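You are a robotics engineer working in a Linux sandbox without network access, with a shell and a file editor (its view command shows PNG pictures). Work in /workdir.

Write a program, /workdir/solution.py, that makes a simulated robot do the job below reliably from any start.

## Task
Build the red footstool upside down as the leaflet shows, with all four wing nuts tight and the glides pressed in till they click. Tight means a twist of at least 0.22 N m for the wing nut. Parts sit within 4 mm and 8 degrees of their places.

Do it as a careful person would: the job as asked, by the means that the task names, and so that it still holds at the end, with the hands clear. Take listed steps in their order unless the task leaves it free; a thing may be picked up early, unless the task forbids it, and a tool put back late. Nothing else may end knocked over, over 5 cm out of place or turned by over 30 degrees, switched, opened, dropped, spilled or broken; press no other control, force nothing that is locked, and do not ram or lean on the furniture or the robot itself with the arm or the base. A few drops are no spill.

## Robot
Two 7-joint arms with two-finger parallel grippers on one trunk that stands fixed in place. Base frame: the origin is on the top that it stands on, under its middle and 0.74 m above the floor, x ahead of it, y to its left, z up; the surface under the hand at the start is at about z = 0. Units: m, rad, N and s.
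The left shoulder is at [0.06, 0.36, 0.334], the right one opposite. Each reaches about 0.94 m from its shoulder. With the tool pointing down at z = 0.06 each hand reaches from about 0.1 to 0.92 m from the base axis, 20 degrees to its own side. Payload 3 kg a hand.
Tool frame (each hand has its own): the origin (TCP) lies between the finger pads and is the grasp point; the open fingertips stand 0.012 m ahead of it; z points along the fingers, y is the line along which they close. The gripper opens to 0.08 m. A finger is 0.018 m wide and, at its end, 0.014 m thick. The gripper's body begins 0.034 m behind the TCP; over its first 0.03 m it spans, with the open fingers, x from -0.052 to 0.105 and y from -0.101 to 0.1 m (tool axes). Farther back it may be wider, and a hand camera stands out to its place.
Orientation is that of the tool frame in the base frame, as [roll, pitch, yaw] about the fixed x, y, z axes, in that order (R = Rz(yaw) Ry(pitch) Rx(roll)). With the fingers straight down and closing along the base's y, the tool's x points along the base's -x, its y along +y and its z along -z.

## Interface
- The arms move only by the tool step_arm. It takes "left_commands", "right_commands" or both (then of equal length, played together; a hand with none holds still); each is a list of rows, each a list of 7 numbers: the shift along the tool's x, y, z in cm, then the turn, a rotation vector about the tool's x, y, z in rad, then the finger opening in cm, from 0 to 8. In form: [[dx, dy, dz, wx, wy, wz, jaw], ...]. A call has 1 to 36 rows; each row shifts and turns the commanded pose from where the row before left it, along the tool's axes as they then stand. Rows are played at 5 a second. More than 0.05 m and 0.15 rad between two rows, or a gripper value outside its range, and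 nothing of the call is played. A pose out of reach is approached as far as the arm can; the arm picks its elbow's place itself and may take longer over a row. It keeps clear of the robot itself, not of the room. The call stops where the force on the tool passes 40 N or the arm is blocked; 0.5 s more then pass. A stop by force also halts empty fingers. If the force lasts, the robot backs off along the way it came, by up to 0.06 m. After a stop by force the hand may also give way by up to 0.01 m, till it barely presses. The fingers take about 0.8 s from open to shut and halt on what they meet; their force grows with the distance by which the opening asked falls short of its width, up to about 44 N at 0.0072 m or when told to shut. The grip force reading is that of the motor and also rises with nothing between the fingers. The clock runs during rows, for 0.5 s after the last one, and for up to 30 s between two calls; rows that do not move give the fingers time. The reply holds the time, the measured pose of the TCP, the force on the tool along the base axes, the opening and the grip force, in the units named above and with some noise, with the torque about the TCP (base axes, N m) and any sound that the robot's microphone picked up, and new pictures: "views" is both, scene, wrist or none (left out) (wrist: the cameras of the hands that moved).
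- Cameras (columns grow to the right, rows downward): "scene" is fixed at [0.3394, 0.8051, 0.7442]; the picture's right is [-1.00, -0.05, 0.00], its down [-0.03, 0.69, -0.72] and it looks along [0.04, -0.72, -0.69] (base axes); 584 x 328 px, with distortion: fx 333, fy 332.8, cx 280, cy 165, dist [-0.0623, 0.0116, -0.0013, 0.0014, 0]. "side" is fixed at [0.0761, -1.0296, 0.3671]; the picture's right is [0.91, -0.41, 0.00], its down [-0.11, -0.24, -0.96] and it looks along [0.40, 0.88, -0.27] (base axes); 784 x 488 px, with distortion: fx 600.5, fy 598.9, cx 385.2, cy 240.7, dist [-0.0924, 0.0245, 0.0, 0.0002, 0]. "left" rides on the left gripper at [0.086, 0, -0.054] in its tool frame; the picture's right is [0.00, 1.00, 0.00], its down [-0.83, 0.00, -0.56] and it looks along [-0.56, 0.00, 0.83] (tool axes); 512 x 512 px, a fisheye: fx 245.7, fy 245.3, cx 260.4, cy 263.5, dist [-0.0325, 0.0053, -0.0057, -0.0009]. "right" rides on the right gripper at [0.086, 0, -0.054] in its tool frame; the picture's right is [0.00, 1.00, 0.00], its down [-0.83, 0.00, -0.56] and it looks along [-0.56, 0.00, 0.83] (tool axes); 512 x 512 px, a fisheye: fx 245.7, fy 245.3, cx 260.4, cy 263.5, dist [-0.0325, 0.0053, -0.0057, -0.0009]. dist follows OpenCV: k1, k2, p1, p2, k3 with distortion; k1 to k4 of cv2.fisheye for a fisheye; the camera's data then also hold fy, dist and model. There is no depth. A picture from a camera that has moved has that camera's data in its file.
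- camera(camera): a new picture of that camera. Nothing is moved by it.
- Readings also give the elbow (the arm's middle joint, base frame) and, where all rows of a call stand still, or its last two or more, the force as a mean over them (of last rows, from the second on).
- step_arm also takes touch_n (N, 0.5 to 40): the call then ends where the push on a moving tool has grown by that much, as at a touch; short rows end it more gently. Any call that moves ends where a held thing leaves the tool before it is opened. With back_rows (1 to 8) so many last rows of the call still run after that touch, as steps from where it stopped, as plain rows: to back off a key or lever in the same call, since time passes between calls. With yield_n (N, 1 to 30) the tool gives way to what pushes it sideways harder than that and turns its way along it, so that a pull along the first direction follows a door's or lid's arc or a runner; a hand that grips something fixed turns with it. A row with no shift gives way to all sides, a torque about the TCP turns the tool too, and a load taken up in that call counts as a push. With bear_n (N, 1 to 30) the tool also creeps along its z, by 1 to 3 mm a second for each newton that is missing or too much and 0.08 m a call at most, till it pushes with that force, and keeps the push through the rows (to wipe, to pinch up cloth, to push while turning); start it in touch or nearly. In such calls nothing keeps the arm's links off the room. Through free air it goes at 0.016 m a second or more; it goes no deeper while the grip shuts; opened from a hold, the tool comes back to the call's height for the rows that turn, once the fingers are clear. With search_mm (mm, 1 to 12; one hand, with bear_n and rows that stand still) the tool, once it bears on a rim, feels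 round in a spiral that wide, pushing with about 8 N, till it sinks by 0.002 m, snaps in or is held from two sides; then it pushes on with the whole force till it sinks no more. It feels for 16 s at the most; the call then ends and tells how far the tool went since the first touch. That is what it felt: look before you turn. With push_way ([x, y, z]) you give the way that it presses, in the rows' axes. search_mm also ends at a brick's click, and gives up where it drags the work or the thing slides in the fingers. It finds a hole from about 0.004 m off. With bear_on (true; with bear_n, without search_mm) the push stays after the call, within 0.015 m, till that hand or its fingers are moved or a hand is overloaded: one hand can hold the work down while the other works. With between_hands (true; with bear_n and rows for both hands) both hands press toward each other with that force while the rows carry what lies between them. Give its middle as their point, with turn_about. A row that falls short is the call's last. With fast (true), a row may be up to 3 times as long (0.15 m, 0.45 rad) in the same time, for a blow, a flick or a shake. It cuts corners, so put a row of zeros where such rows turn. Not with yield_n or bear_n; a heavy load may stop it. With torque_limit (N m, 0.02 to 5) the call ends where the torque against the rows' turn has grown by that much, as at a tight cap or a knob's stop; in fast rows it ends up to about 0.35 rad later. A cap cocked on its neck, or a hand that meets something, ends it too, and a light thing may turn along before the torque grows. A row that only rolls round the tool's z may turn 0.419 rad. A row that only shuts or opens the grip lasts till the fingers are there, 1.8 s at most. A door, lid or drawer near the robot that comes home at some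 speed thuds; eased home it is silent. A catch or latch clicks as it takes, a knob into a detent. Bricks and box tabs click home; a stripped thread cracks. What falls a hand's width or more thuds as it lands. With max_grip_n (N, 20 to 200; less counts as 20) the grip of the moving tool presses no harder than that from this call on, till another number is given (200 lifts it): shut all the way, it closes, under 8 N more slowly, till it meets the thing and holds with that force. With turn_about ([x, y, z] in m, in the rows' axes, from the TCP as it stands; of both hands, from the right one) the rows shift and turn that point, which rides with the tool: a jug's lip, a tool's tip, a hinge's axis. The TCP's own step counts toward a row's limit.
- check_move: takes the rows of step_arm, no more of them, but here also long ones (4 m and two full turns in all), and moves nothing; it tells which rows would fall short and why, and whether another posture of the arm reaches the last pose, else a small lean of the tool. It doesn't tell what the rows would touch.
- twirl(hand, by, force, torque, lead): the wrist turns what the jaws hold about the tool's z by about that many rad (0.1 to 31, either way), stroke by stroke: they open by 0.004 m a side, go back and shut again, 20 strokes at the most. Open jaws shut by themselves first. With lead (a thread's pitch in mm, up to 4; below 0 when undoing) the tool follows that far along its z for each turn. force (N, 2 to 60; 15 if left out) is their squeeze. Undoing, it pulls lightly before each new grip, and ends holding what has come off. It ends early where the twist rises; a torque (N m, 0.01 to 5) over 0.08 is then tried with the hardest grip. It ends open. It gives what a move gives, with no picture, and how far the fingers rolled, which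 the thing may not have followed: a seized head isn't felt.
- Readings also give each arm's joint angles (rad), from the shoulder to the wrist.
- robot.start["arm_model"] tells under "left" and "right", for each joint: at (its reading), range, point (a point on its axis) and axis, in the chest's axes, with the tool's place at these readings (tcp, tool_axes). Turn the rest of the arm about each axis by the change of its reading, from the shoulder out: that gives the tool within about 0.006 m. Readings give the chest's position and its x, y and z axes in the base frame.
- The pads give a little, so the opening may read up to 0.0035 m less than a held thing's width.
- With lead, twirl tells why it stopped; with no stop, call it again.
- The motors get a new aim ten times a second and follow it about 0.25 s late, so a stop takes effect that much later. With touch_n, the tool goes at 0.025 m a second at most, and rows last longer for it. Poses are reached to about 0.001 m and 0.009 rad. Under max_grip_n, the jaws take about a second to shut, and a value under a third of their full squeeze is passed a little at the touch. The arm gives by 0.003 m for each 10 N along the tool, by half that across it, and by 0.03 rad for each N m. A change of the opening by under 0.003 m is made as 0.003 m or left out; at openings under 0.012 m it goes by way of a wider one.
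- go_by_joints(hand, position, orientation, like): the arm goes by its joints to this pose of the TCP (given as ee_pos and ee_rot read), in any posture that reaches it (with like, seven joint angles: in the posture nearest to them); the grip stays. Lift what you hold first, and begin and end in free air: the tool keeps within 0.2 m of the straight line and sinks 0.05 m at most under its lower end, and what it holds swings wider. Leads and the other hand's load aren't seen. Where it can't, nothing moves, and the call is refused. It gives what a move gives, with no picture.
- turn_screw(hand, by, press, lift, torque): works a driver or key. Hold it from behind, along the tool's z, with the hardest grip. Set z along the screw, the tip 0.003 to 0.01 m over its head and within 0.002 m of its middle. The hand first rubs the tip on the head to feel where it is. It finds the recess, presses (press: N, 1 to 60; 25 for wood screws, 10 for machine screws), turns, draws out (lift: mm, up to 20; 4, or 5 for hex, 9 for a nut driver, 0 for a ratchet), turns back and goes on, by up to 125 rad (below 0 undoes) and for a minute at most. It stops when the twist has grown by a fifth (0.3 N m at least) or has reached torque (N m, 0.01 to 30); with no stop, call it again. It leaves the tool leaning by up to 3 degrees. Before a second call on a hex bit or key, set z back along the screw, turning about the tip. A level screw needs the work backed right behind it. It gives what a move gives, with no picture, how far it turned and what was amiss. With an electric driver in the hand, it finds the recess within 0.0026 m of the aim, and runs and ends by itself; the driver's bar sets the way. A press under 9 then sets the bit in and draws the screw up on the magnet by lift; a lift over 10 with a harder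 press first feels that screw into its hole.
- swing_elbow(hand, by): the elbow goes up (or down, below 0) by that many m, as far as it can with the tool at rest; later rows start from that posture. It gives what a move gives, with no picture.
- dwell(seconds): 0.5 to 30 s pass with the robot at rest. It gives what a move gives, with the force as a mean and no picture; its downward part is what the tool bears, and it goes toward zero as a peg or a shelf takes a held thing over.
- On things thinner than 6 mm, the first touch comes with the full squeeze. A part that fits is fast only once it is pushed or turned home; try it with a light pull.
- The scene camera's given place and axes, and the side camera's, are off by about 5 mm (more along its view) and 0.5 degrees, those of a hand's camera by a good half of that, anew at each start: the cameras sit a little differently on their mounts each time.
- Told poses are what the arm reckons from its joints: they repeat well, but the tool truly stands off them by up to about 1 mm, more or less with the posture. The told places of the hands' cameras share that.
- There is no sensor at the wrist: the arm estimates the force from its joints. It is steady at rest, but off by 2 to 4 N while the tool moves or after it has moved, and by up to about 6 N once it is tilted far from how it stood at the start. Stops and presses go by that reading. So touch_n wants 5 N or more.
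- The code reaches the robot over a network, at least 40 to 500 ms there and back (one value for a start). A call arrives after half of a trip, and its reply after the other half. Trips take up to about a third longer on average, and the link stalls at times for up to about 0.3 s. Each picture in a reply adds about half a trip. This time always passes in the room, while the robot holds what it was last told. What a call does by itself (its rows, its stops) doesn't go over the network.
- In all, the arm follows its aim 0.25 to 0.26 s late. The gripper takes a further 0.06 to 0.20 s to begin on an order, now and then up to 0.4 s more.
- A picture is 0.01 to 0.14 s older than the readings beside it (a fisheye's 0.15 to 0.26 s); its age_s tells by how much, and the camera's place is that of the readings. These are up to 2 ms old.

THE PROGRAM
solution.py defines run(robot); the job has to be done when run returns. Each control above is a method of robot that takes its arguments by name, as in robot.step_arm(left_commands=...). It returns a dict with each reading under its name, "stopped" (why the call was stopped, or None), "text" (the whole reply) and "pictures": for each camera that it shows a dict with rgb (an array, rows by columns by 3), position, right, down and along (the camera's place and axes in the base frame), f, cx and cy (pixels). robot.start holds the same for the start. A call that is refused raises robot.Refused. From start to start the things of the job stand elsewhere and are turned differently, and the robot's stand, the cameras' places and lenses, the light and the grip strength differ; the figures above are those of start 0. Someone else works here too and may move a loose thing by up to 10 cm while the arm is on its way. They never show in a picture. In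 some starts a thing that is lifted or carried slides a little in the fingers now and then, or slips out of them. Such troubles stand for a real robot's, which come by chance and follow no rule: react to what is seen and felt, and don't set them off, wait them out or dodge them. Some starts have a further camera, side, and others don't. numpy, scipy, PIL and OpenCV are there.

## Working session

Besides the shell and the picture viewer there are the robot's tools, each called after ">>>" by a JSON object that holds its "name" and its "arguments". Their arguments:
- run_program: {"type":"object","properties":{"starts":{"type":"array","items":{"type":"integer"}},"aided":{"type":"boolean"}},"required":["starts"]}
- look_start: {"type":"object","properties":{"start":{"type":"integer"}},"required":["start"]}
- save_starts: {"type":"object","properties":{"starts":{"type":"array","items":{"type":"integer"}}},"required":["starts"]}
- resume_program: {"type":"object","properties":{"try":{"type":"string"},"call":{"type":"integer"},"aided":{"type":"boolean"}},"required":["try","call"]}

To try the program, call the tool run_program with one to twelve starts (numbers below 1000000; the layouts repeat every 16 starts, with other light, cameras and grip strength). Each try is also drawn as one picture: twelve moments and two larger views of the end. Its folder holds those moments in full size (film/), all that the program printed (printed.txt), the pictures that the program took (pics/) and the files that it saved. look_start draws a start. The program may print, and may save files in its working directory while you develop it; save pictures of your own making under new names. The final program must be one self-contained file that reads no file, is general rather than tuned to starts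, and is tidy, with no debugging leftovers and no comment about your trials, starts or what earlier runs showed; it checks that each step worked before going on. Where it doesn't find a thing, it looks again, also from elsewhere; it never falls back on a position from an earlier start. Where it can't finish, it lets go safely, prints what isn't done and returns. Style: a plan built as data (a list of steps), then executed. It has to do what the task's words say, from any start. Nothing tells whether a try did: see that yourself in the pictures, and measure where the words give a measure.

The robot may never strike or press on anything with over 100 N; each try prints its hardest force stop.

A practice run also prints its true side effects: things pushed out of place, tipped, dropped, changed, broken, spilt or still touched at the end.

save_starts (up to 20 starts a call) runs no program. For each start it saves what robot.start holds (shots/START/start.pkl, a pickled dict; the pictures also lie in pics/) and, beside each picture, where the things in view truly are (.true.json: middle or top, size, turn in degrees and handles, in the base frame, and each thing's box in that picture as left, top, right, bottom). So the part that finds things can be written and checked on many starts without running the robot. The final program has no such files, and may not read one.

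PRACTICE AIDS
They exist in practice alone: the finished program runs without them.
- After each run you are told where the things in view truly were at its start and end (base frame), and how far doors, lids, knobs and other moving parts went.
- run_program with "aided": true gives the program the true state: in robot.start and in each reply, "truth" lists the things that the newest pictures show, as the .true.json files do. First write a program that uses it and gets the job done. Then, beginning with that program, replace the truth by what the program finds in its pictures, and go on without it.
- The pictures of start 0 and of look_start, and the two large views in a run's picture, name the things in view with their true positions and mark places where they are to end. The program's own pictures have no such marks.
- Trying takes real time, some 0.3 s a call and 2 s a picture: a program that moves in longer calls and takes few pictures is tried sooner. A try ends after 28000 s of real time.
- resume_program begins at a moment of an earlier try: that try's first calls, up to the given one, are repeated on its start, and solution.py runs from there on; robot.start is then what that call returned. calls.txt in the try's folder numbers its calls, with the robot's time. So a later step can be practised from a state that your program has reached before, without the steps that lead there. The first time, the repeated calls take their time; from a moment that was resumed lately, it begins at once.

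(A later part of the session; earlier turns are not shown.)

```bash
cd /workdir && wc -l src/*.py dev/*.py dev/*.sh && cat build.sh && cat dev/harness.py && cat dev/tail.py
```

```text
    84 src/00_head.py
    97 src/10_kin.py
   218 src/20_shapes.py
   115 src/25_parts.py
   164 src/30_room.py
   279 src/40_view.py
   236 src/45_find.py
   126 src/50_arm.py
   182 src/60_plan.py
   186 src/70_shop.py
    30 src/75_seats.py
   256 src/80_job.py
   159 src/85_nuts.py
    50 src/90_plan.py
    11 dev/ck.py
    51 dev/dims.py
    25 dev/dv.py
    11 dev/fake.py
    41 dev/geo.py
   115 dev/harness.py
  2182 dev/lib.py
    54 dev/lib0.py
    15 dev/maps.py
    14 dev/mont.py
    32 dev/probes.py
    17 dev/t1.py
    17 dev/t2.py
    23 dev/t3.py
    50 dev/t4.py
    24 dev/t5.py
    33 dev/t6.py
    31 dev/t7.py
    29 dev/t8.py
    21 dev/t_crank.py
    27 dev/t_detect.py
    34 dev/t_own.py
    22 dev/t_path.py
    60 dev/t_plan.py
    19 dev/t_probe2.py
    38 dev/t_stand.py
     4 dev/t_stand2.py
    42 dev/t_survey.py
    28 dev/t_why.py
    20 dev/t_yaws.py
     3 dev/tail.py
    20 dev/vv.py
     1 dev/all_detect.sh
     4 dev/both.sh
    19 dev/lg.sh
    14 dev/nutlog.sh
  5333 total
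#!/bin/bash
# build.sh [tail.py] : concatenates src/*.py (+ harness + tail) into solution.py ; lib.py is the same without tail
cd /workdir; cat src/*.py > dev/lib.py
if [ -n "$1" ]; then cat dev/lib.py dev/harness.py "$@" > solution.py; else cp dev/lib.py solution.py; fi
python3 -m py_compile solution.py


# ======== dev harness
import pickle, time, io, traceback
np.set_printoptions(precision=2, suppress=True, linewidth=200)
LOGF = open('log.txt', 'w', buffering=1)
def SAY(*a): print(*a, file=LOGF)
def NOTE(what, body, before, axes=None):
    s = strayed(body, before); R = (before if axes is None else axes)[:3, :3]
    SAY(f'  {what} {body.shape.name} score {body.score:.2f} at', body.T[:3, 3] / MM, f'yaw {yaw_of(body.T) / DEG:.1f} tilt {np.arccos(body.T[2, 2].clip(-1, 1)) / DEG:.1f} moved', s[:3] @ R / MM, s[3:] @ R / DEG)
class Spy:
    def __init__(s, robot, calls=0): s.r, s.start, s.Refused, s.calls, s.last = robot, robot.start, robot.Refused, calls, robot.start
    def __getattr__(s, name):
        def call(**k):
            s.calls += 1
            hand = k.get('hand') or ('left' if 'left_commands' in k else 'right')
            opts = {a: (len(b) if a.endswith('commands') else b) for a, b in k.items() if a not in ('position', 'orientation', 'like', 'hand') and b != 'none'}
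            try: r = getattr(s.r, name)(**k)
            except s.r.Refused as e:
                SAY(f'#{s.calls} {name} REFUSED', e, np.array(s.last[hand + '_joint angles']), np.array(k.get('like', 0))); raise
            if hand + '_ee_pos' in r:
                s.last = r
                if 'like' in k and np.abs(np.array(r[hand + '_joint angles']) - k['like'])[[1, 3, 5]].max() > 0.08: SAY('  OTHER POSTURE', np.array(r[hand + '_joint angles']), np.array(k['like']))
                extra = [l for l in r['text'].split('\n') if l and not l.startswith(('time', 'left_', 'right_', 'chest', 'left joints allow', 'right joints allow', 'stopped'))]
                SAY(f'#{s.calls} t{r["time"]:.1f} {hand[0]} {name[:7]}', ' '.join(f'{a[:5]}={b}' for a, b in opts.items()), 'p', np.array(r[hand + '_ee_pos']) / MM, 'F', np.array(r[hand + '_contact_force']).round(1), 'M', np.array(r[hand + '_ft_torque']),
                    f'w{r[hand + "_gripper_width"] / MM:.1f} g{r[hand + "_grip_force"]}', (r['stopped'] or '').split('; the commanded')[0].replace('the force on the tool changed by as much as was asked', 'TOUCH'), ' | '.join(extra)[:400])
            return r
        return call
SHAPES = {k: v for k, v in globals().items() if isinstance(v, Shape)}
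SHAPES.update({f'{k}{i}': s for k, v in list(globals().items()) if k.endswith('_SEATS') for i, s in enumerate(v)})
def save(shop, name, extra=None):
    ids = {id(v): k for k, v in SHAPES.items()}; spy = shop.arms[0].robot
    class P(pickle.Pickler):
        def persistent_id(s, o):
            if o is spy: return 'robot'
            if isinstance(o, type) and o.__module__ == Body.__module__: return 'class ' + o.__name__
            return ids.get(id(o))
    with open(f'{name}.pkl', 'wb') as f: P(f).dump((spy.calls, shop, extra))
    SAY(f'== saved {name} at call {spy.calls}, cpu {time.process_time():.0f}')
def restore(robot, path):
    spy = Spy(robot)
    class U(pickle.Unpickler):
        def persistent_load(s, k): return spy if k == 'robot' else globals()[k[6:]] if k.startswith('class ') else SHAPES[k]
    spy.calls, shop, extra = U(open(path, 'rb')).load()
    for arm in shop.arms:
        if arm.hand + '_ee_pos' in robot.start: arm.note(robot.start)
        vars(arm).setdefault('aim', arm.T); vars(arm).setdefault('refused', [])
    return shop, extra
_look = Workplace.look
def look_and_keep(self, arm, *a, **k):
    view = _look(self, arm, *a, **k); view.call = arm.robot.calls
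    tones, view.tones = view.tones, None
    keep = copy.copy(view); keep.lens = copy.deepcopy(view.lens); view.tones = tones
    pickle.dump(({k: v for k, v in vars(keep).items() if k not in ('lens', 'hand')}, keep.lens.shift, keep.lens.gains, arm.width, arm.hand, [(b.shape.name, b.T, b is arm.held, b in self.built.values()) for b in self.bodies]), open(f'v{view.call}.pkl', 'wb'))
    return view
Workplace.look = look_and_keep
def wrap_method(cls, name, fn):
    old = getattr(cls, name)
    setattr(cls, name, lambda self, *a, **k: fn(old, self, *a, **k))
def _refit(old, self, body, views, *lee):
    seen = old(self, body, views, *lee)
    NOTE('held' if body is self.active.held else 'refit', seen, body.T, self.active.T if body is self.active.held else None); return seen
wrap_method(Workplace, 'refit', _refit)
def describe(m):
    g, s = m.grasp.T, m.goal.site
    return f"{m.arm.hand[0]}{m.cost:.1f} x{g[0,3]*1000:.0f} z{g[2,3]*1000:.0f} p{np.degrees(np.arctan2(g[2,0],-g[2,2])):.0f} w{m.grasp.width*1000:.0f}" + (f' d{s.drop*1000:.0f}' if s.drop else '') + (' from ' + str((m.start.site.T[:3, 3] / MM).round()) if m.start else ' held') + ('' if s.seat else f' SPOT tilt{np.degrees(np.arccos(s.T[2,2].clip(-1,1))):.0f}') + ' to ' + str((s.T[:3, 3] / MM).round())
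def _choose(old, self, seats):
    t = time.process_time(); m = old(self, seats); SAY(f'-- choose {seats[0].shape.name}: {describe(m)} ({time.process_time() - t:.1f}s)'); return m
wrap_method(Builder, 'choose', _choose)
def _prepare(old, self, chores, seat):
    t = time.process_time(); arm, c = old(self, chores, seat); T = inv(self.top.T) @ c.poses[0]
    SAY(f'-- prepare {arm.hand[0]}{c.cost:.1f} y{np.degrees(np.arctan2(-T[1,1],T[0,1])):.0f} p{np.degrees(np.arcsin(T[2,0])):.0f} n{len(c.poses)} ({time.process_time() - t:.1f}s)'); return arm, c
wrap_method(Fitter, 'prepare', _prepare)
def _see_nut(old, self, arm, seat):
    before = self.built[seat].T
    try: return old(self, arm, seat)
    finally: NOTE('nut', self.built[seat], before)
wrap_method(Fitter, 'see_nut', _see_nut)
def _search(old, self, shapes, views, region, *a):
    known = list(self.bodies); old(self, shapes, views, region, *a)
    for b in self.bodies:
        if b not in known: NOTE('found', b, b.T)
    SAY('  hints', [(h.shape.name, (h.middle / MM).round().tolist(), round(h.score, 2)) for h in self.hints][:6])
wrap_method(Workplace, 'search', _search)
def _review(old, self, place, *a): SAY('-- review', place / MM); return old(self, place, *a)
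wrap_method(Workplace, 'review', _review)
_trouble = Trouble.__init__
def _told(self, *a): _trouble(self, *a); SAY('!! TROUBLE', *a, '<', ' '.join(f.name for f in traceback.extract_stack()[-6:-1]))
Trouble.__init__ = _told
def _turn_to_slots(leg, views, others, bias=0.0, old=turn_to_slots):
    before = leg.T; sure = old(leg, views, others, bias); SAY(f'  slots sure {sure:.2f} turned {gap(before, leg.T)[1] / DEG:.0f} bias {bias} at', leg.middle / MM); return sure
turn_to_slots = _turn_to_slots
def dev_run(robot, resume=None, stop=None):
    """resume: checkpoint path; stop: index of the last plan step"""
    try:
        shop, (first, left) = restore(robot, resume) if resume else (Fitter(Spy(robot)), (0, None))
        for k, step in list(enumerate(PLAN + [LAST_STEP]))[first:None if stop is None else stop + 1]:
            def action(shop, left, k=k, step=step):
                done = getattr(Fitter, step.action.__name__ if step.action.__name__ != '<lambda>' else step.action.name)(shop, left)
                rest = [i for i, t in enumerate(step.targets) if any(t is l for l in left) and t is not done]
                save(shop, f's{k}_{len(step.targets) - len(rest)}', (k, rest) if rest else (k + 1, None)); return done
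            targets = [step.targets[i] for i in left] if k == first and left else step.targets
            if not carry_out(shop, Step(step.words, action, targets)):
                print('FAILED', step.words); save(shop, 'failed', (k, None)); carry_out(shop, LAST_STEP); return
        print('DONE')
    except Exception:
        SAY(traceback.format_exc()); print('CRASH', traceback.format_exc()[-600:])
def _see_held(old, self, arm, view, *a, **k):
    before = arm.held.T; old(self, arm, view, *a, **k); s = strayed(arm.held, before)
    if norm(s[:3]) > 0.002 or norm(s[3:]) > 0.035: SAY('  SLID', s[:3] @ arm.T[:3, :3] / MM, s[3:] @ arm.T[:3, :3] / DEG)
wrap_method(Builder, 'see_held', _see_held)
def _wiggle(old, self, arm, goal, seat, stage):
    ok = old(self, arm, goal, seat, stage)
    SAY(f'  wiggle {stage / MM:.1f} {ok} ends', apply(inv(self.target(seat)) @ twins(arm.held)[0], np.outer((-1, 1), X * seat.shape.cloud[:, 0].max())).ravel() / MM); return ok
wrap_method(Builder, 'wiggle_in', _wiggle)

def run(robot):
    dev_run(robot)
```

```bash
cd /workdir && cat src/00_head.py src/10_kin.py src/20_shapes.py src/25_parts.py
```

```text
"""Builds the red footstool upside down, as its leaflet shows."""
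import copy
import itertools
import re
from dataclasses import dataclass, field
from typing import NamedTuple

import cv2
import numpy as np
from scipy import ndimage
from scipy.spatial import cKDTree
from scipy.spatial.transform import Rotation

cv2.setNumThreads(1)
X, Y, Z = np.eye(3)
MM, DEG = 0.001, np.pi / 180
HANDS = ('left', 'right')


# ---------------------------------------------------------------- poses (4 x 4 matrices)

def pose(place=(0, 0, 0), turn=(0, 0, 0)):
    """The pose with this place and this rotation vector."""
    T = np.eye(4)
    T[:3, :3] = cv2.Rodrigues(np.array(turn, float))[0]
    T[:3, 3] = place
    return T


def turned(axis, angle):
    return pose(turn=axis * angle)


def raised(T, height):
    return pose(Z * height) @ T


def inv(T):
    out = np.zeros_like(T)
    out[..., :3, :3] = np.swapaxes(T[..., :3, :3], -1, -2)
    out[..., :3, 3] = -np.einsum('...ji,...j->...i', T[..., :3, :3], T[..., :3, 3])
    out[..., 3, 3] = 1
    return out


def apply(T, points):
    return np.asarray(points) @ np.swapaxes(T[..., :3, :3], -1, -2) + (T[:3, 3] if T.ndim == 2 else T[..., None, :3, 3])


def rotvec(R):
    return Rotation.from_matrix(R[..., :3, :3]).as_rotvec()


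def norm(v):
    return np.sqrt(np.einsum('...i,...i', v, v))


def unit(v):
    return v / np.maximum(norm(v), 1e-12)[..., None]


def gap(A, B):
    """Distance and angle between two poses."""
    return norm(A[:3, 3] - B[:3, 3]), norm(rotvec(inv(A) @ B))


def between(A, B, share):
    """The pose at this share of the straight way from A to B."""
    T = A @ pose(turn=rotvec(inv(A) @ B) * share)
    T[:3, 3] = A[:3, 3] + share * (B[:3, 3] - A[:3, 3])
    return T


def yaw_of(T):
    return np.arctan2(T[1, 0], T[0, 0])


def wrap(angle, period=2 * np.pi):
    return (angle + period / 2) % period - period / 2


def hand_down(place, yaw=0.0, pitch=0.0):
    """A tool pose with the fingers down; pitch lifts the camera, and at yaw 0 the camera is on the robot's side."""
    return pose(place, Z * yaw) @ turned(Y, np.pi) @ turned(Y, pitch)


# ---------------------------------------------------------------- the arms' kinematics

UPPER, FORE, KINK, WRIST, FLANGE = 0.316, 0.384, 0.0825, 0.088, 0.207
LINKS = [pose((a, 0, 0), X * alpha * np.pi / 2) @ pose((0, 0, d)) for a, d, alpha in
         [(0, 0, 0), (0, 0, -1), (0, UPPER, 1), (KINK, 0, 1), (-KINK, FORE, -1), (0, 0, 1), (WRIST, 0, 1)]]
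ARM_BALLS = [  # link, centre in its frame, radius
    (0, (0, -0.07, 0), 0.06), (0, (0, 0, -0.07), 0.06), (1, (0, 0, 0.07), 0.06), (1, (0, 0, 0), 0.06),
    (1, (0, -0.07, 0.02), 0.06), (1, (0, -0.13, 0), 0.06), (1, (0, -0.19, 0), 0.06), (2, (0, 0, -0.07), 0.06),
    (2, (0.04, 0.03, -0.03), 0.06), (2, (0.0825, 0.055, 0), 0.057), (3, (0, 0, 0), 0.057), (3, (0, 0, 0.055), 0.057),
    (3, (-0.05, 0.04, 0.03), 0.06), (3, (-0.0825, 0.09, 0), 0.06), (4, (0, 0, -0.23), 0.058),
    (4, (0, 0.04, -0.18), 0.05), (4, (0, 0.075, -0.13), 0.04), (4, (0, 0.085, -0.07), 0.04),
    (4, (0, 0.08, 0), 0.052), (4, (0, 0.03, 0), 0.052), (5, (0, 0, 0.005), 0.05), (5, (0.045, 0, 0), 0.05),
    (5, (0.088, 0.035, 0), 0.048), (5, (0.088, -0.015, 0), 0.048), (6, (0, 0, 0.07), 0.047),
    (6, (0.045, 0.045, 0.082), 0.028)]
BALL_LINK, BALL_CENTRE, BALL_RADIUS = (np.array(column) for column in zip(*ARM_BALLS))


def spin(angles):
    """Poses turned about z by these angles."""
    T = np.zeros(np.shape(angles) + (4, 4))
    T[..., 0, 0] = T[..., 1, 1] = np.cos(angles)
    T[..., 1, 0] = np.sin(angles)
    T[..., 0, 1] = -T[..., 1, 0]
    T[..., 2, 2] = T[..., 3, 3] = 1
    return T


class Chain:
    """One arm's joints, in the angles that the robot reads."""

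    def __init__(self, start, hand):
        model, side = start['arm_model'][hand], 1 if hand == 'right' else -1
        self.low, self.high = np.array(model['range']).T
        self.shoulder = np.array(start['chest position']) + model['point'][0]
        self.sign = np.array([side, 1, side, -1, side, -1, side])
        self.zero = np.array([0, 0, 0, 0, 0, np.pi, side * np.pi / 4])
        self.tool = pose((0, 0, FLANGE), -Z * (np.pi + side * np.pi / 4))

    def frames(self, q):
        """The frames of the seven links and of the tool, for any array of postures."""
        turns, T, out = spin(q * self.sign + self.zero), pose(self.shoulder), []
        for k in range(7):
            T = T @ LINKS[k] @ turns[..., k, :, :]
            out.append(T)
        return np.stack(out + [T @ self.tool], -3)

    def balls(self, frames):
        links = frames[..., BALL_LINK, :, :]
        return np.einsum('...ij,...j->...i', links[..., :3, :3], BALL_CENTRE) + links[..., :3, 3]

    def apart(self, a, b):
        """How far the links stand apart in two postures."""
        return norm(self.balls(self.frames(a)) - self.balls(self.frames(b)))[..., BALL_LINK > 1].max()

    def slack(self, q):
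        """How far postures stay inside the joints' ranges."""
        return np.minimum(q - self.low, self.high - q).min(-1)

    def postures(self, T, count=72):
        """The postures that reach a tool pose, sampled along the last joint."""
        q7 = np.linspace(self.low[6], self.high[6], count) * self.sign[6] + self.zero[6]
        sixth = T @ inv(self.tool) @ spin(-q7) @ inv(LINKS[6])
        v = np.einsum('nji,nj->ni', sixth[:, :3, :3], self.shoulder - sixth[:, :3, 3])
        a, b = np.hypot(UPPER, KINK), np.hypot(FORE, KINK)
        with np.errstate(invalid='ignore'):
            q4 = np.arccos((a * a + b * b - norm(v) ** 2) / (2 * a * b)) - np.arctan(KINK / UPPER) \
                - np.arctan(KINK / FORE) - np.pi
            u = inv(LINKS[2] @ LINKS[3] @ spin(q4) @ LINKS[4])[:, :3, 3]
            spread = np.arcsin(u[:, 2] / np.hypot(v[:, 0], v[:, 1]))
        out = []
        for q6 in (spread, np.pi - spread) - np.arctan2(v[:, 1], v[:, 0]):
            w = np.einsum('nij,nj->ni', (LINKS[5] @ spin(q6))[:, :3, :3], v)
            q5 = np.arctan2(u[:, 1], u[:, 0]) - np.arctan2(w[:, 1], w[:, 0])
            R = sixth @ inv(LINKS[3] @ spin(q4) @ LINKS[4] @ spin(q5) @ LINKS[5] @ spin(q6))
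            for s in (1, -1):
                out.append(np.stack([np.arctan2(s * R[:, 1, 2], s * R[:, 0, 2]), s * np.arccos(R[:, 2, 2].clip(-1, 1)),
                                     np.arctan2(s * R[:, 2, 1], -s * R[:, 2, 0]), q4, q5, q6, q7], 1))
        middle = (self.low + self.high) / 2
        q = middle + wrap((np.concatenate(out) - self.zero) * self.sign - middle)
        return q[self.slack(q) > 0]

    def follow(self, q, poses):
        """The postures through which the arm follows these tool poses, and by how much it misses them."""
        q, out, miss = np.array(q, float), [], 0
        for T in poses:
            for _ in range(3):
                F = self.frames(q)
                axes, tool = F[..., :7, :3, 2] * self.sign[:, None], F[..., 7, :, :]
                J = np.concatenate([np.cross(axes, tool[..., None, :3, 3] - F[..., :7, :3, 3]), axes * 0.3], -1)
                error = np.concatenate([T[:3, 3] - tool[..., :3, 3], rotvec(T @ inv(tool)) * 0.3], -1)
                step = J @ np.linalg.solve(np.swapaxes(J, -1, -2) @ J + 1e-5 * np.eye(6), error[..., None])
                q = q + step[..., 0].clip(-0.3, 0.3)
            out.append(q)
            miss = np.maximum(miss, norm(error))
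        return np.stack(out, -2), miss


# ---------------------------------------------------------------- shapes

class Solids:
    """A union of boxes and cylinders, each given as (pose, half sizes, is a cylinder along its z)."""

    def __init__(self, pieces):
        self.pieces = list(pieces)
        self.frames = np.array([p[0] for p in self.pieces]).reshape(-1, 4, 4)
        self.half = np.array([p[1] for p in self.pieces]).reshape(-1, 3)
        self.round = np.array([p[2] for p in self.pieces], bool)
        self.into = inv(self.frames)
        signs = np.array(list(itertools.product((-1, 1), repeat=3)))
        self.corners = apply(self.frames, signs * self.half[:, None]).reshape(-1, 3)

    def __add__(self, other):
        return Solids(self.pieces + other.pieces)

    def moved(self, T):
        return Solids((T @ frame, half, is_round) for frame, half, is_round in self.pieces)

    def distance(self, points):
        """The signed distance of points from the union."""
        local = np.abs(apply(self.into, points))
        over = local - self.half[:, None]
        over[self.round, :, 0] = np.hypot(local[self.round, :, 0], local[self.round, :, 1]) - self.half[self.round, :1]
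        over[self.round, :, 1] = -1
        return (norm(np.maximum(over, 0)) + np.minimum(over.max(-1), 0)).min(0)

    def nearest(self, points):
        """The distance of the nearest of these points, if it is within 4 cm."""
        points = points[((points > self.corners.min(0) - 0.04) & (points < self.corners.max(0) + 0.04)).all(1)]
        if len(points) > 400:
            rough = self.distance(points[::7])
            centres = points[::7][np.argsort(rough)[:12]]
            points = points[cKDTree(centres).query(points, distance_upper_bound=0.02)[0] < 1]
        return self.distance(points).min() if len(points) else 0.04

    def hides(self, points, eye, grow=-0.0003):
        """Which points lie behind the union, seen from the eye."""
        start = apply(self.into, points)
        way, half = apply(self.into, eye[None]) - start + 1e-12, self.half[:, None] + grow
        a, b = (-half - start) / way, (half - start) / way
        enter, leave = np.minimum(a, b).max(-1), np.maximum(a, b).min(-1)
        s, w = start[self.round, :, :2], way[self.round, :, :2]
        ww = (w * w).sum(-1)
        middle = -(s * w).sum(-1) / ww
        reach = middle ** 2 - ((s * s).sum(-1) - half[self.round, :, 0] ** 2) / ww
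        reach = np.sign(reach) * np.sqrt(np.abs(reach))
        enter[self.round] = np.maximum(enter[self.round], middle - reach)
        leave[self.round] = np.minimum(leave[self.round], middle + reach)
        return ((enter < leave) & (leave > 0) & (enter < 1)).any(0)

    def surface(self, step):
        """Points on the union's surface, at most this far apart, and their normals."""
        points, normals = [], []
        for frame, half, is_round in self.pieces:
            line = [np.linspace(-h, h, int(np.ceil(2 * h / step)) + 1) for h in half]
            faces = [(k, s) for k in ((2,) if is_round else (0, 1, 2)) for s in (-1, 1)]
            for k, s in faces:
                p = np.stack(np.meshgrid(*line[:k], [s * half[k]], *line[k + 1:]), -1).reshape(-1, 3)
                p = p[norm(p[:, :2]) < half[0]] if is_round else p
                points.append(apply(frame, p))
                normals.append(np.tile(s * frame[:3, k], (len(p), 1)))
            if is_round:
                out = np.repeat(ring(max(8, int(2 * np.pi * half[0] / step) + 1)), len(line[2]), 0)
                points.append(apply(frame, out * half[0] + np.resize(line[2], len(out))[:, None] * Z))
                normals.append(out @ frame[:3, :3].T)
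        points, normals = np.concatenate(points), np.concatenate(normals)
        outside = self.distance(points + normals * 1e-4) > 0
        return points[outside], normals[outside]


def ring(count):
    angles = np.arange(count) * 2 * np.pi / count
    return np.stack([np.cos(angles), np.sin(angles), 0 * angles], 1)


def box(x, y, z, frame=np.eye(4)):
    """A box from its spans in mm; a single number stands for a width about the middle."""
    spans = np.array([s if np.ndim(s) else (-s / 2, s / 2) for s in (x, y, z)]) * MM
    return frame @ pose(spans.mean(1)), np.abs(spans[:, 1] - spans[:, 0]) / 2, False


def rod(diameter, z, frame=np.eye(4)):
    return box(diameter, diameter, z, frame)[:2] + (True,)


def at(x=0.0, y=0.0, z=0.0):
    return pose(np.array([x, y, z]) * MM)


class Edge(NamedTuple):
    """A sample of an edge: the normals of the faces that meet there, the way out, and the colour on its inner side."""
    point: np.ndarray
    way: np.ndarray
    face: np.ndarray
    flank: np.ndarray
    out: np.ndarray
    colour: str = 'own'


class Girth(NamedTuple):
    """A sample of a round stretch, whose outline depends on where it is seen from."""
    point: np.ndarray
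    axis: np.ndarray
    radius: float
    slope: float
    colour: str


def line(a, b, face, flank, step=4.0, least=2):
    """Samples along an edge given in mm."""
    a, b = np.array(a, float), np.array(b, float)
    count = max(least, round(norm(b - a) / step))
    return [Edge((a + (b - a) * (k + 1) / (count + 1)) * MM, unit(b - a), face, flank, face + flank) for k in range(count)]


def outline(corners, z, face=Z, step=4.0, least=2, closed=True):
    """The edges round a level face, its corners given anticlockwise."""
    corners = [np.array([*c, z], float) for c in corners]
    return [e for a, b in zip(corners, corners[1:] + corners[:closed])
            for e in line(a, b, face, unit(np.cross(b - a, Z)), step, least)]


def uprights(corners, low, high, which=range(4)):
    """The upright edges of a prism at these of its corners."""
    corners = np.array([(*c, 0) for c in corners], float)
    flanks = unit(np.cross(np.roll(corners, -1, 0) - corners, Z))
    return [e for k in which for e in line(corners[k] + low * Z, corners[k] + high * Z, flanks[k - 1], flanks[k])]


def rectangle(width, depth, x=0.0, y=0.0):
    return [(x + i * width / 2, y + j * depth / 2) for i, j in ((1, 1), (-1, 1), (-1, -1), (1, -1))]


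def circle(diameter, z, face=Z, x=0.0, y=0.0, count=16):
    return [Edge((out * diameter / 2 + (x, y, z)) * MM, np.cross(Z, out), face, out, face + out) for out in ring(count)]


def marking(edges, colour, side=1):
    """These edges as the rim of a hole or a patch of this colour in their first face."""
    return [e._replace(flank=e.face, out=side * e.flank, colour=colour) for e in edges]


def carried(edges, T):
    return [Edge(apply(T, e.point), *(T[:3, :3] @ v for v in e[1:5]), e.colour) for e in edges]


def turning(start, end, frame=np.eye(4), step=4.0, colour='own'):
    """Samples of a cone along the frame's z, from one (height, diameter) in mm to another."""
    (z0, d0), (z1, d1), count = start, end, max(1, round((end[0] - start[0]) / step))
    return [Girth(apply(frame, Z * (z0 + s * (z1 - z0)) * MM), frame[:3, 2], (d0 + s * (d1 - d0)) * MM / 2,
                  (d1 - d0) / (z1 - z0) / 2, colour) for s in (np.arange(count) + 0.5) / count]


def chamfered(diameter, z, slopes, colour, count):
    """A round edge between two faces whose normals rise by these angles."""
    out = []
    for way in ring(count):
        face, flank = (way * np.cos(a * DEG) + Z * np.sin(a * DEG) for a in slopes)
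        out.append(Edge((way * diameter / 2 + Z * z) * MM, np.cross(Z, way), face, flank, face + flank, colour))
    return out


class Shape:
    """A kind of thing: its solids for collisions, and its edges and round stretches for the cameras."""

    def __init__(self, name, colour, pieces, edges=(), girths=(), step=0.004):
        self.name, self.colour, self.solids = name, colour, Solids(pieces)
        self.edges, self.girths = Edge(*map(np.array, zip(*edges))) if edges else None, None
        if girths:
            self.girths = Girth(*map(np.array, zip(*girths)))
        self.cloud, self.normals = self.solids.surface(step)
        self.middle = (self.cloud.min(0) + self.cloud.max(0)) / 2
        self.radius = norm(self.cloud - self.middle).max()

    def lines(self, eye):
        """The edges that face the eye: points, directions, ways out, whether on the outline, and inner colours."""
        e, g = self.edges, self.girths
        facing = np.stack([(unit(eye - e.point) * n).sum(1) for n in (e.face, e.flank)])
        rim = facing.min(0) < 0
        colour = np.where(rim | (e.colour != 'own'), e.colour, 'any')
        parts = [[a[facing.max(0) > 0.08] for a in (e.point, e.way, e.out, rim, colour)]]
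        if g is not None:
            above = ((eye - g.point) * g.axis).sum(1)
            aside = eye - g.point - above[:, None] * g.axis
            cos = ((g.radius + g.slope * above) / np.maximum(norm(aside), 1e-9)).clip(-1, 1)[:, None]
            for side in (-1, 1):
                out = unit(aside) * cos + side * np.cross(g.axis, unit(aside)) * np.sqrt(1 - cos ** 2)
                columns = g.point + out * g.radius[:, None], unit(g.axis + out * g.slope[:, None]), out, above < 9, g.colour
                parts.append([a[np.abs(cos[:, 0]) < 0.9] for a in columns])
        return [np.concatenate(column) for column in zip(*parts)]


@dataclass(eq=False)
class Body:
    shape: Shape
    T: np.ndarray
    score: float = 0.0

    @property
    def middle(self):
        return apply(self.T, self.shape.middle)


def hand_solids(opening, shut=None):
    """The gripper with its camera, in the tool frame; with shut, also what the fingers sweep as they close that far."""
    inner, outer = (opening if shut is None else shut) / MM / 2, opening / MM / 2
    camera = at(91, 0, -63) @ turned(Y, -34 * DEG)
    pieces = [box(47, 206, (-108, -34)), box(64, 120, (-108, -62)), box((-53, -20), 30, (-78, -41)),
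              box(28, 28, 25, camera), box(60, 12, 10, at(55, 0, -82) @ turned(Y, -22 * DEG)), rod(90, (-160, -104))]
    for s in (-1, 1):
        pieces += [box(18, (s * inner, s * (outer + 14.5)), (-2, 12)),
                   box(20, (s * inner, s * (outer + 20)), (-15, -2)),
                   box(22, (s * inner, s * (outer + 27)), (-36, -15))]
    return Solids(pieces)


# ---------------------------------------------------------------- the parts (mm, z up from the foot, as they are built in)

FELT, FELT_X, FELT_Y, FELT_RIM = 67.2, 275.0, 205.0, 67.4
CORD, CORD_X, CORD_Y, CORD_Z = 8.0, 140.65, 105.7, 65.0
SOCKET_X, SOCKET_Y, SOCKET = 110.0, 75.0, 21.7
STUD, STUD_X, STUD_Y, LOW_STUD, HIGH_STUD = 5.2, 58.0, 40.0, 126.0, 138.0
TENON, TENON_TOP, BLOCK, BLOCK_TOP, LEG_TOP = 20.0, 13.5, 44.0, 62.5, 178.0
SLOT, SLOT_FOOT, SLOT_DEPTH = 9.5, 21.0, 8.0
SHAFT_LOW, SHAFT_HIGH, BEAD, BORE = 28.5, 21.5, 24.3, 5.5
RAIL, RAIL_TOP, TONGUE, TONGUE_FOOT, TONGUE_LENGTH = 16.0, 47.6, 7.4, 10.0, 6.7
NOTCH, NOTCH_FOOT = 26.6, 35.3
CLEAT, CLEAT_TOP, CLEAT_HOLE = 24.0, 11.8, 7.4
HUB_LOW, HUB_HIGH, HUB_TOP, NUT_HOLE, WING, WINGS = 14.0, 12.0, 11.0, 6.0, 3.5, 35.0
STEM, STEM_TOP, CAP, CAP_TOP, SOLE, GLIDE_TOP = 4.0, 11.1, 23.6, 19.2, 17.6, 21.8
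PLATE_SIDE, PLATE_TOP, PLATE_PITCH, PLATE_HOLE = 149.5, 20.5, 39.0, 22.8
BAR_LENGTH, BAR_WIDTH, BAR_TOP, BAR_PITCH = 200.0, 36.0, 18.0, 53.5
CORNERS = list(itertools.product((1, -1), repeat=2))
STUDS = [(STUD_X, 0, LOW_STUD), (-STUD_X, 0, LOW_STUD), (0, STUD_Y, HIGH_STUD), (0, -STUD_Y, HIGH_STUD)]


def make_top():
    edges = [e for e in marking(outline(rectangle(FELT_X, FELT_Y), FELT_RIM, step=8), 'red', -1)
             if abs(e.point[0]) < 0.125 or abs(e.point[1]) < 0.09]
    for i, j in CORNERS:
        edges += marking(outline(rectangle(SOCKET, SOCKET, i * SOCKET_X, j * SOCKET_Y), FELT, step=3), 'wood')
    pieces, girths = [box(286, 216, (0, FELT))], []
    for x, y, z in STUDS:
        pieces.append(rod(STUD, (FELT, z), at(x, y)))
        girths += turning((FELT + 4, STUD), (z - 2, STUD), at(x, y), colour='any')
    for s in (-1, 1):
        for frame, end in ((at(s * CORD_X, 0, CORD_Z) @ turned(X, np.pi / 2), CORD_Y),
                           (at(0, s * CORD_Y, CORD_Z) @ turned(Y, np.pi / 2), CORD_X)):
            girths += turning((15 - end, CORD), (end - 15, CORD), frame, step=8)
    return Shape('top', 'red', pieces, edges, girths)


def make_leg():
    b, s, d = BLOCK / 2, SLOT / 2, BLOCK / 2 - SLOT_DEPTH
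    slotted = [(b, b), (s, b), (s, d), (-s, d), (-s, b), (-b, b), (-b, -b), (b, -b), (b, -s), (d, -s), (d, s), (b, s)]
    edges = outline(rectangle(TENON, TENON), 0, -Z) + outline(slotted, BLOCK_TOP) + outline(rectangle(BLOCK, BLOCK), TENON_TOP, -Z)
    edges += uprights(rectangle(TENON, TENON), 0, TENON_TOP) + uprights(rectangle(BLOCK, BLOCK), TENON_TOP, BLOCK_TOP)
    for side, (face, across) in itertools.product((-1, 1), ((X, Y), (Y, X))):
        foot = face * b + across * side * s
        edges += marking(line(foot + Z * SLOT_FOOT, foot + Z * BLOCK_TOP, face, across * side), 'dark')
    edges += circle(BEAD, LEG_TOP) + marking(circle(BORE, LEG_TOP, count=10), 'dark')
    tall = (TENON_TOP, BLOCK_TOP)
    pieces = [box(TENON, TENON, (0, TENON_TOP)), box((-b, d), (-b, d), tall), box(BLOCK, BLOCK, (TENON_TOP, SLOT_FOOT)),
              box((s, b), (s, b), tall), box((-b, -s), (d, b), tall), box((d, b), (-b, -s), tall),
              rod(SHAFT_LOW, (BLOCK_TOP, 100)), rod(SHAFT_LOW * 0.6 + SHAFT_HIGH * 0.4, (100, 135)), rod(BEAD, (135, LEG_TOP))]
    return Shape('leg', 'wood', pieces, edges, turning((85, SHAFT_LOW), (165, SHAFT_HIGH)))


def make_rail(name, length, notch):
    end, n = length / 2 - TONGUE_LENGTH, notch / 2
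    edges = outline(rectangle(2 * end, RAIL), 0, -Z) + uprights(rectangle(2 * end, RAIL), 0, RAIL_TOP)
    pieces = [box(2 * end, RAIL, (0, NOTCH_FOOT))]
    for half in (np.eye(4), turned(Z, np.pi)):
        rim = [(n, -RAIL / 2), (end, -RAIL / 2), (end, -TONGUE / 2), (length / 2, -TONGUE / 2)]
        rim += [(x, -y) for x, y in rim[::-1]]
        part = [e for e in outline(rim, RAIL_TOP) if notch or e.point[0] > 1e-6] + uprights(rim, TONGUE_FOOT, RAIL_TOP, (3, 4))
        part += [e for e in outline(rectangle(length, TONGUE), TONGUE_FOOT, -Z) if e.point[0] > end * MM]
        if notch:
            part += uprights(rim, NOTCH_FOOT, RAIL_TOP, (0, 7)) + line((-n, RAIL / 2, NOTCH_FOOT), (n, RAIL / 2, NOTCH_FOOT), Z, Y)
        edges += carried(part, half)
        pieces += [box((n, end), RAIL, (0, RAIL_TOP), half), box((end, length / 2), TONGUE, (TONGUE_FOOT, RAIL_TOP), half)]
    return Shape(name, 'wood', pieces, edges)


def make_board(name, length, width, height, holes):
    corners = rectangle(length, width)
    edges = outline(corners, height, step=6) + outline(corners, 0, -Z, step=6) + uprights(corners, 0, height)
    return Shape(name, 'wood', [box(length, width, (0, height))], edges + marking(holes, 'dark'))


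def make_cleat(name, length, pitch):
    holes = [e for x in (-pitch, pitch) for z, face in ((CLEAT_TOP, Z), (0, -Z)) for e in circle(CLEAT_HOLE, z, face, x, count=12)]
    return make_board(name, length, CLEAT, CLEAT_TOP, holes)


def make_nut():
    upright = at(0, 0, 0) @ turned(X, np.pi / 2)
    edges = circle(HUB_LOW, 0, -Z, count=12) + circle(HUB_HIGH, HUB_TOP, count=12) + marking(circle(NUT_HOLE, HUB_TOP, count=10), 'dark')
    pieces = [rod((HUB_LOW + HUB_HIGH) / 2, (0, HUB_TOP))]
    wing = [(6.5, 3), (14, 8), (17.5, 14.5), (16.5, 19.5), (13, 21), (9.5, 19), (5.5, 11)]
    for half in (np.eye(4), turned(Z, np.pi)):
        for s in (-1, 1):
            edges += carried(outline(wing, s * WING / 2, s * Z, step=3, least=1, closed=False), half @ upright)
        pieces += [box(16, WING, 9.5, half @ at(10.5, 0, 12.5) @ turned(Y, -55 * DEG))]
    return Shape('wing nut', 'brass', pieces, edges, turning((0, HUB_LOW), (HUB_TOP, HUB_HIGH), step=3), step=0.002)


def make_glide():
    edges = chamfered(CAP, STEM_TOP, (-90, 0), 'pale', 28) + chamfered(CAP, CAP_TOP, (0, 48), 'pale', 28) \
        + chamfered(SOLE, GLIDE_TOP, (48, 90), 'any', 20)
    pieces = [rod(STEM, (0, STEM_TOP)), rod(CAP, (STEM_TOP, CAP_TOP)), rod(SOLE, (STEM_TOP, GLIDE_TOP))]
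    girths = turning((2, STEM), (STEM_TOP, STEM), step=2.5, colour='any') + turning((STEM_TOP, CAP), (CAP_TOP, CAP), step=2.5, colour='pale')
    return Shape('glide', 'white', pieces, edges, girths, step=0.002)


def make_leaflet():
    slope = turned(Y, -60 * DEG)
    pieces = [box((0, 305), 420, (-3, 0), slope), box((0, 268), 420, (0, 3), at(195) @ turned(Y, -99 * DEG))]
    return Shape('leaflet', 'white', pieces, carried(outline(rectangle(305, 420, 152.5), 0, step=12), slope), step=0.008)


LEAFLET = make_leaflet()
TOP, LEG, NUT, GLIDE = make_top(), make_leg(), make_nut(), make_glide()
LONG_RAIL, NOTCHED_RAIL = make_rail('long rail', 187, 0), make_rail('notched rail', 117, NOTCH)
LONG_CLEAT, SHORT_CLEAT = make_cleat('long cleat', 236, STUD_X), make_cleat('short cleat', 166, STUD_Y)
PLATE = make_board('holder plate', PLATE_SIDE, PLATE_SIDE, PLATE_TOP, [
    e for i, j in CORNERS for e in outline(rectangle(PLATE_HOLE, PLATE_HOLE, i * PLATE_PITCH, j * PLATE_PITCH), PLATE_TOP)])
BAR = make_board('holder bar', BAR_LENGTH, BAR_WIDTH, BAR_TOP, [
    e for k in range(4) for e in circle(8, BAR_TOP, Z, (k - 1.5) * BAR_PITCH, count=8)])
```

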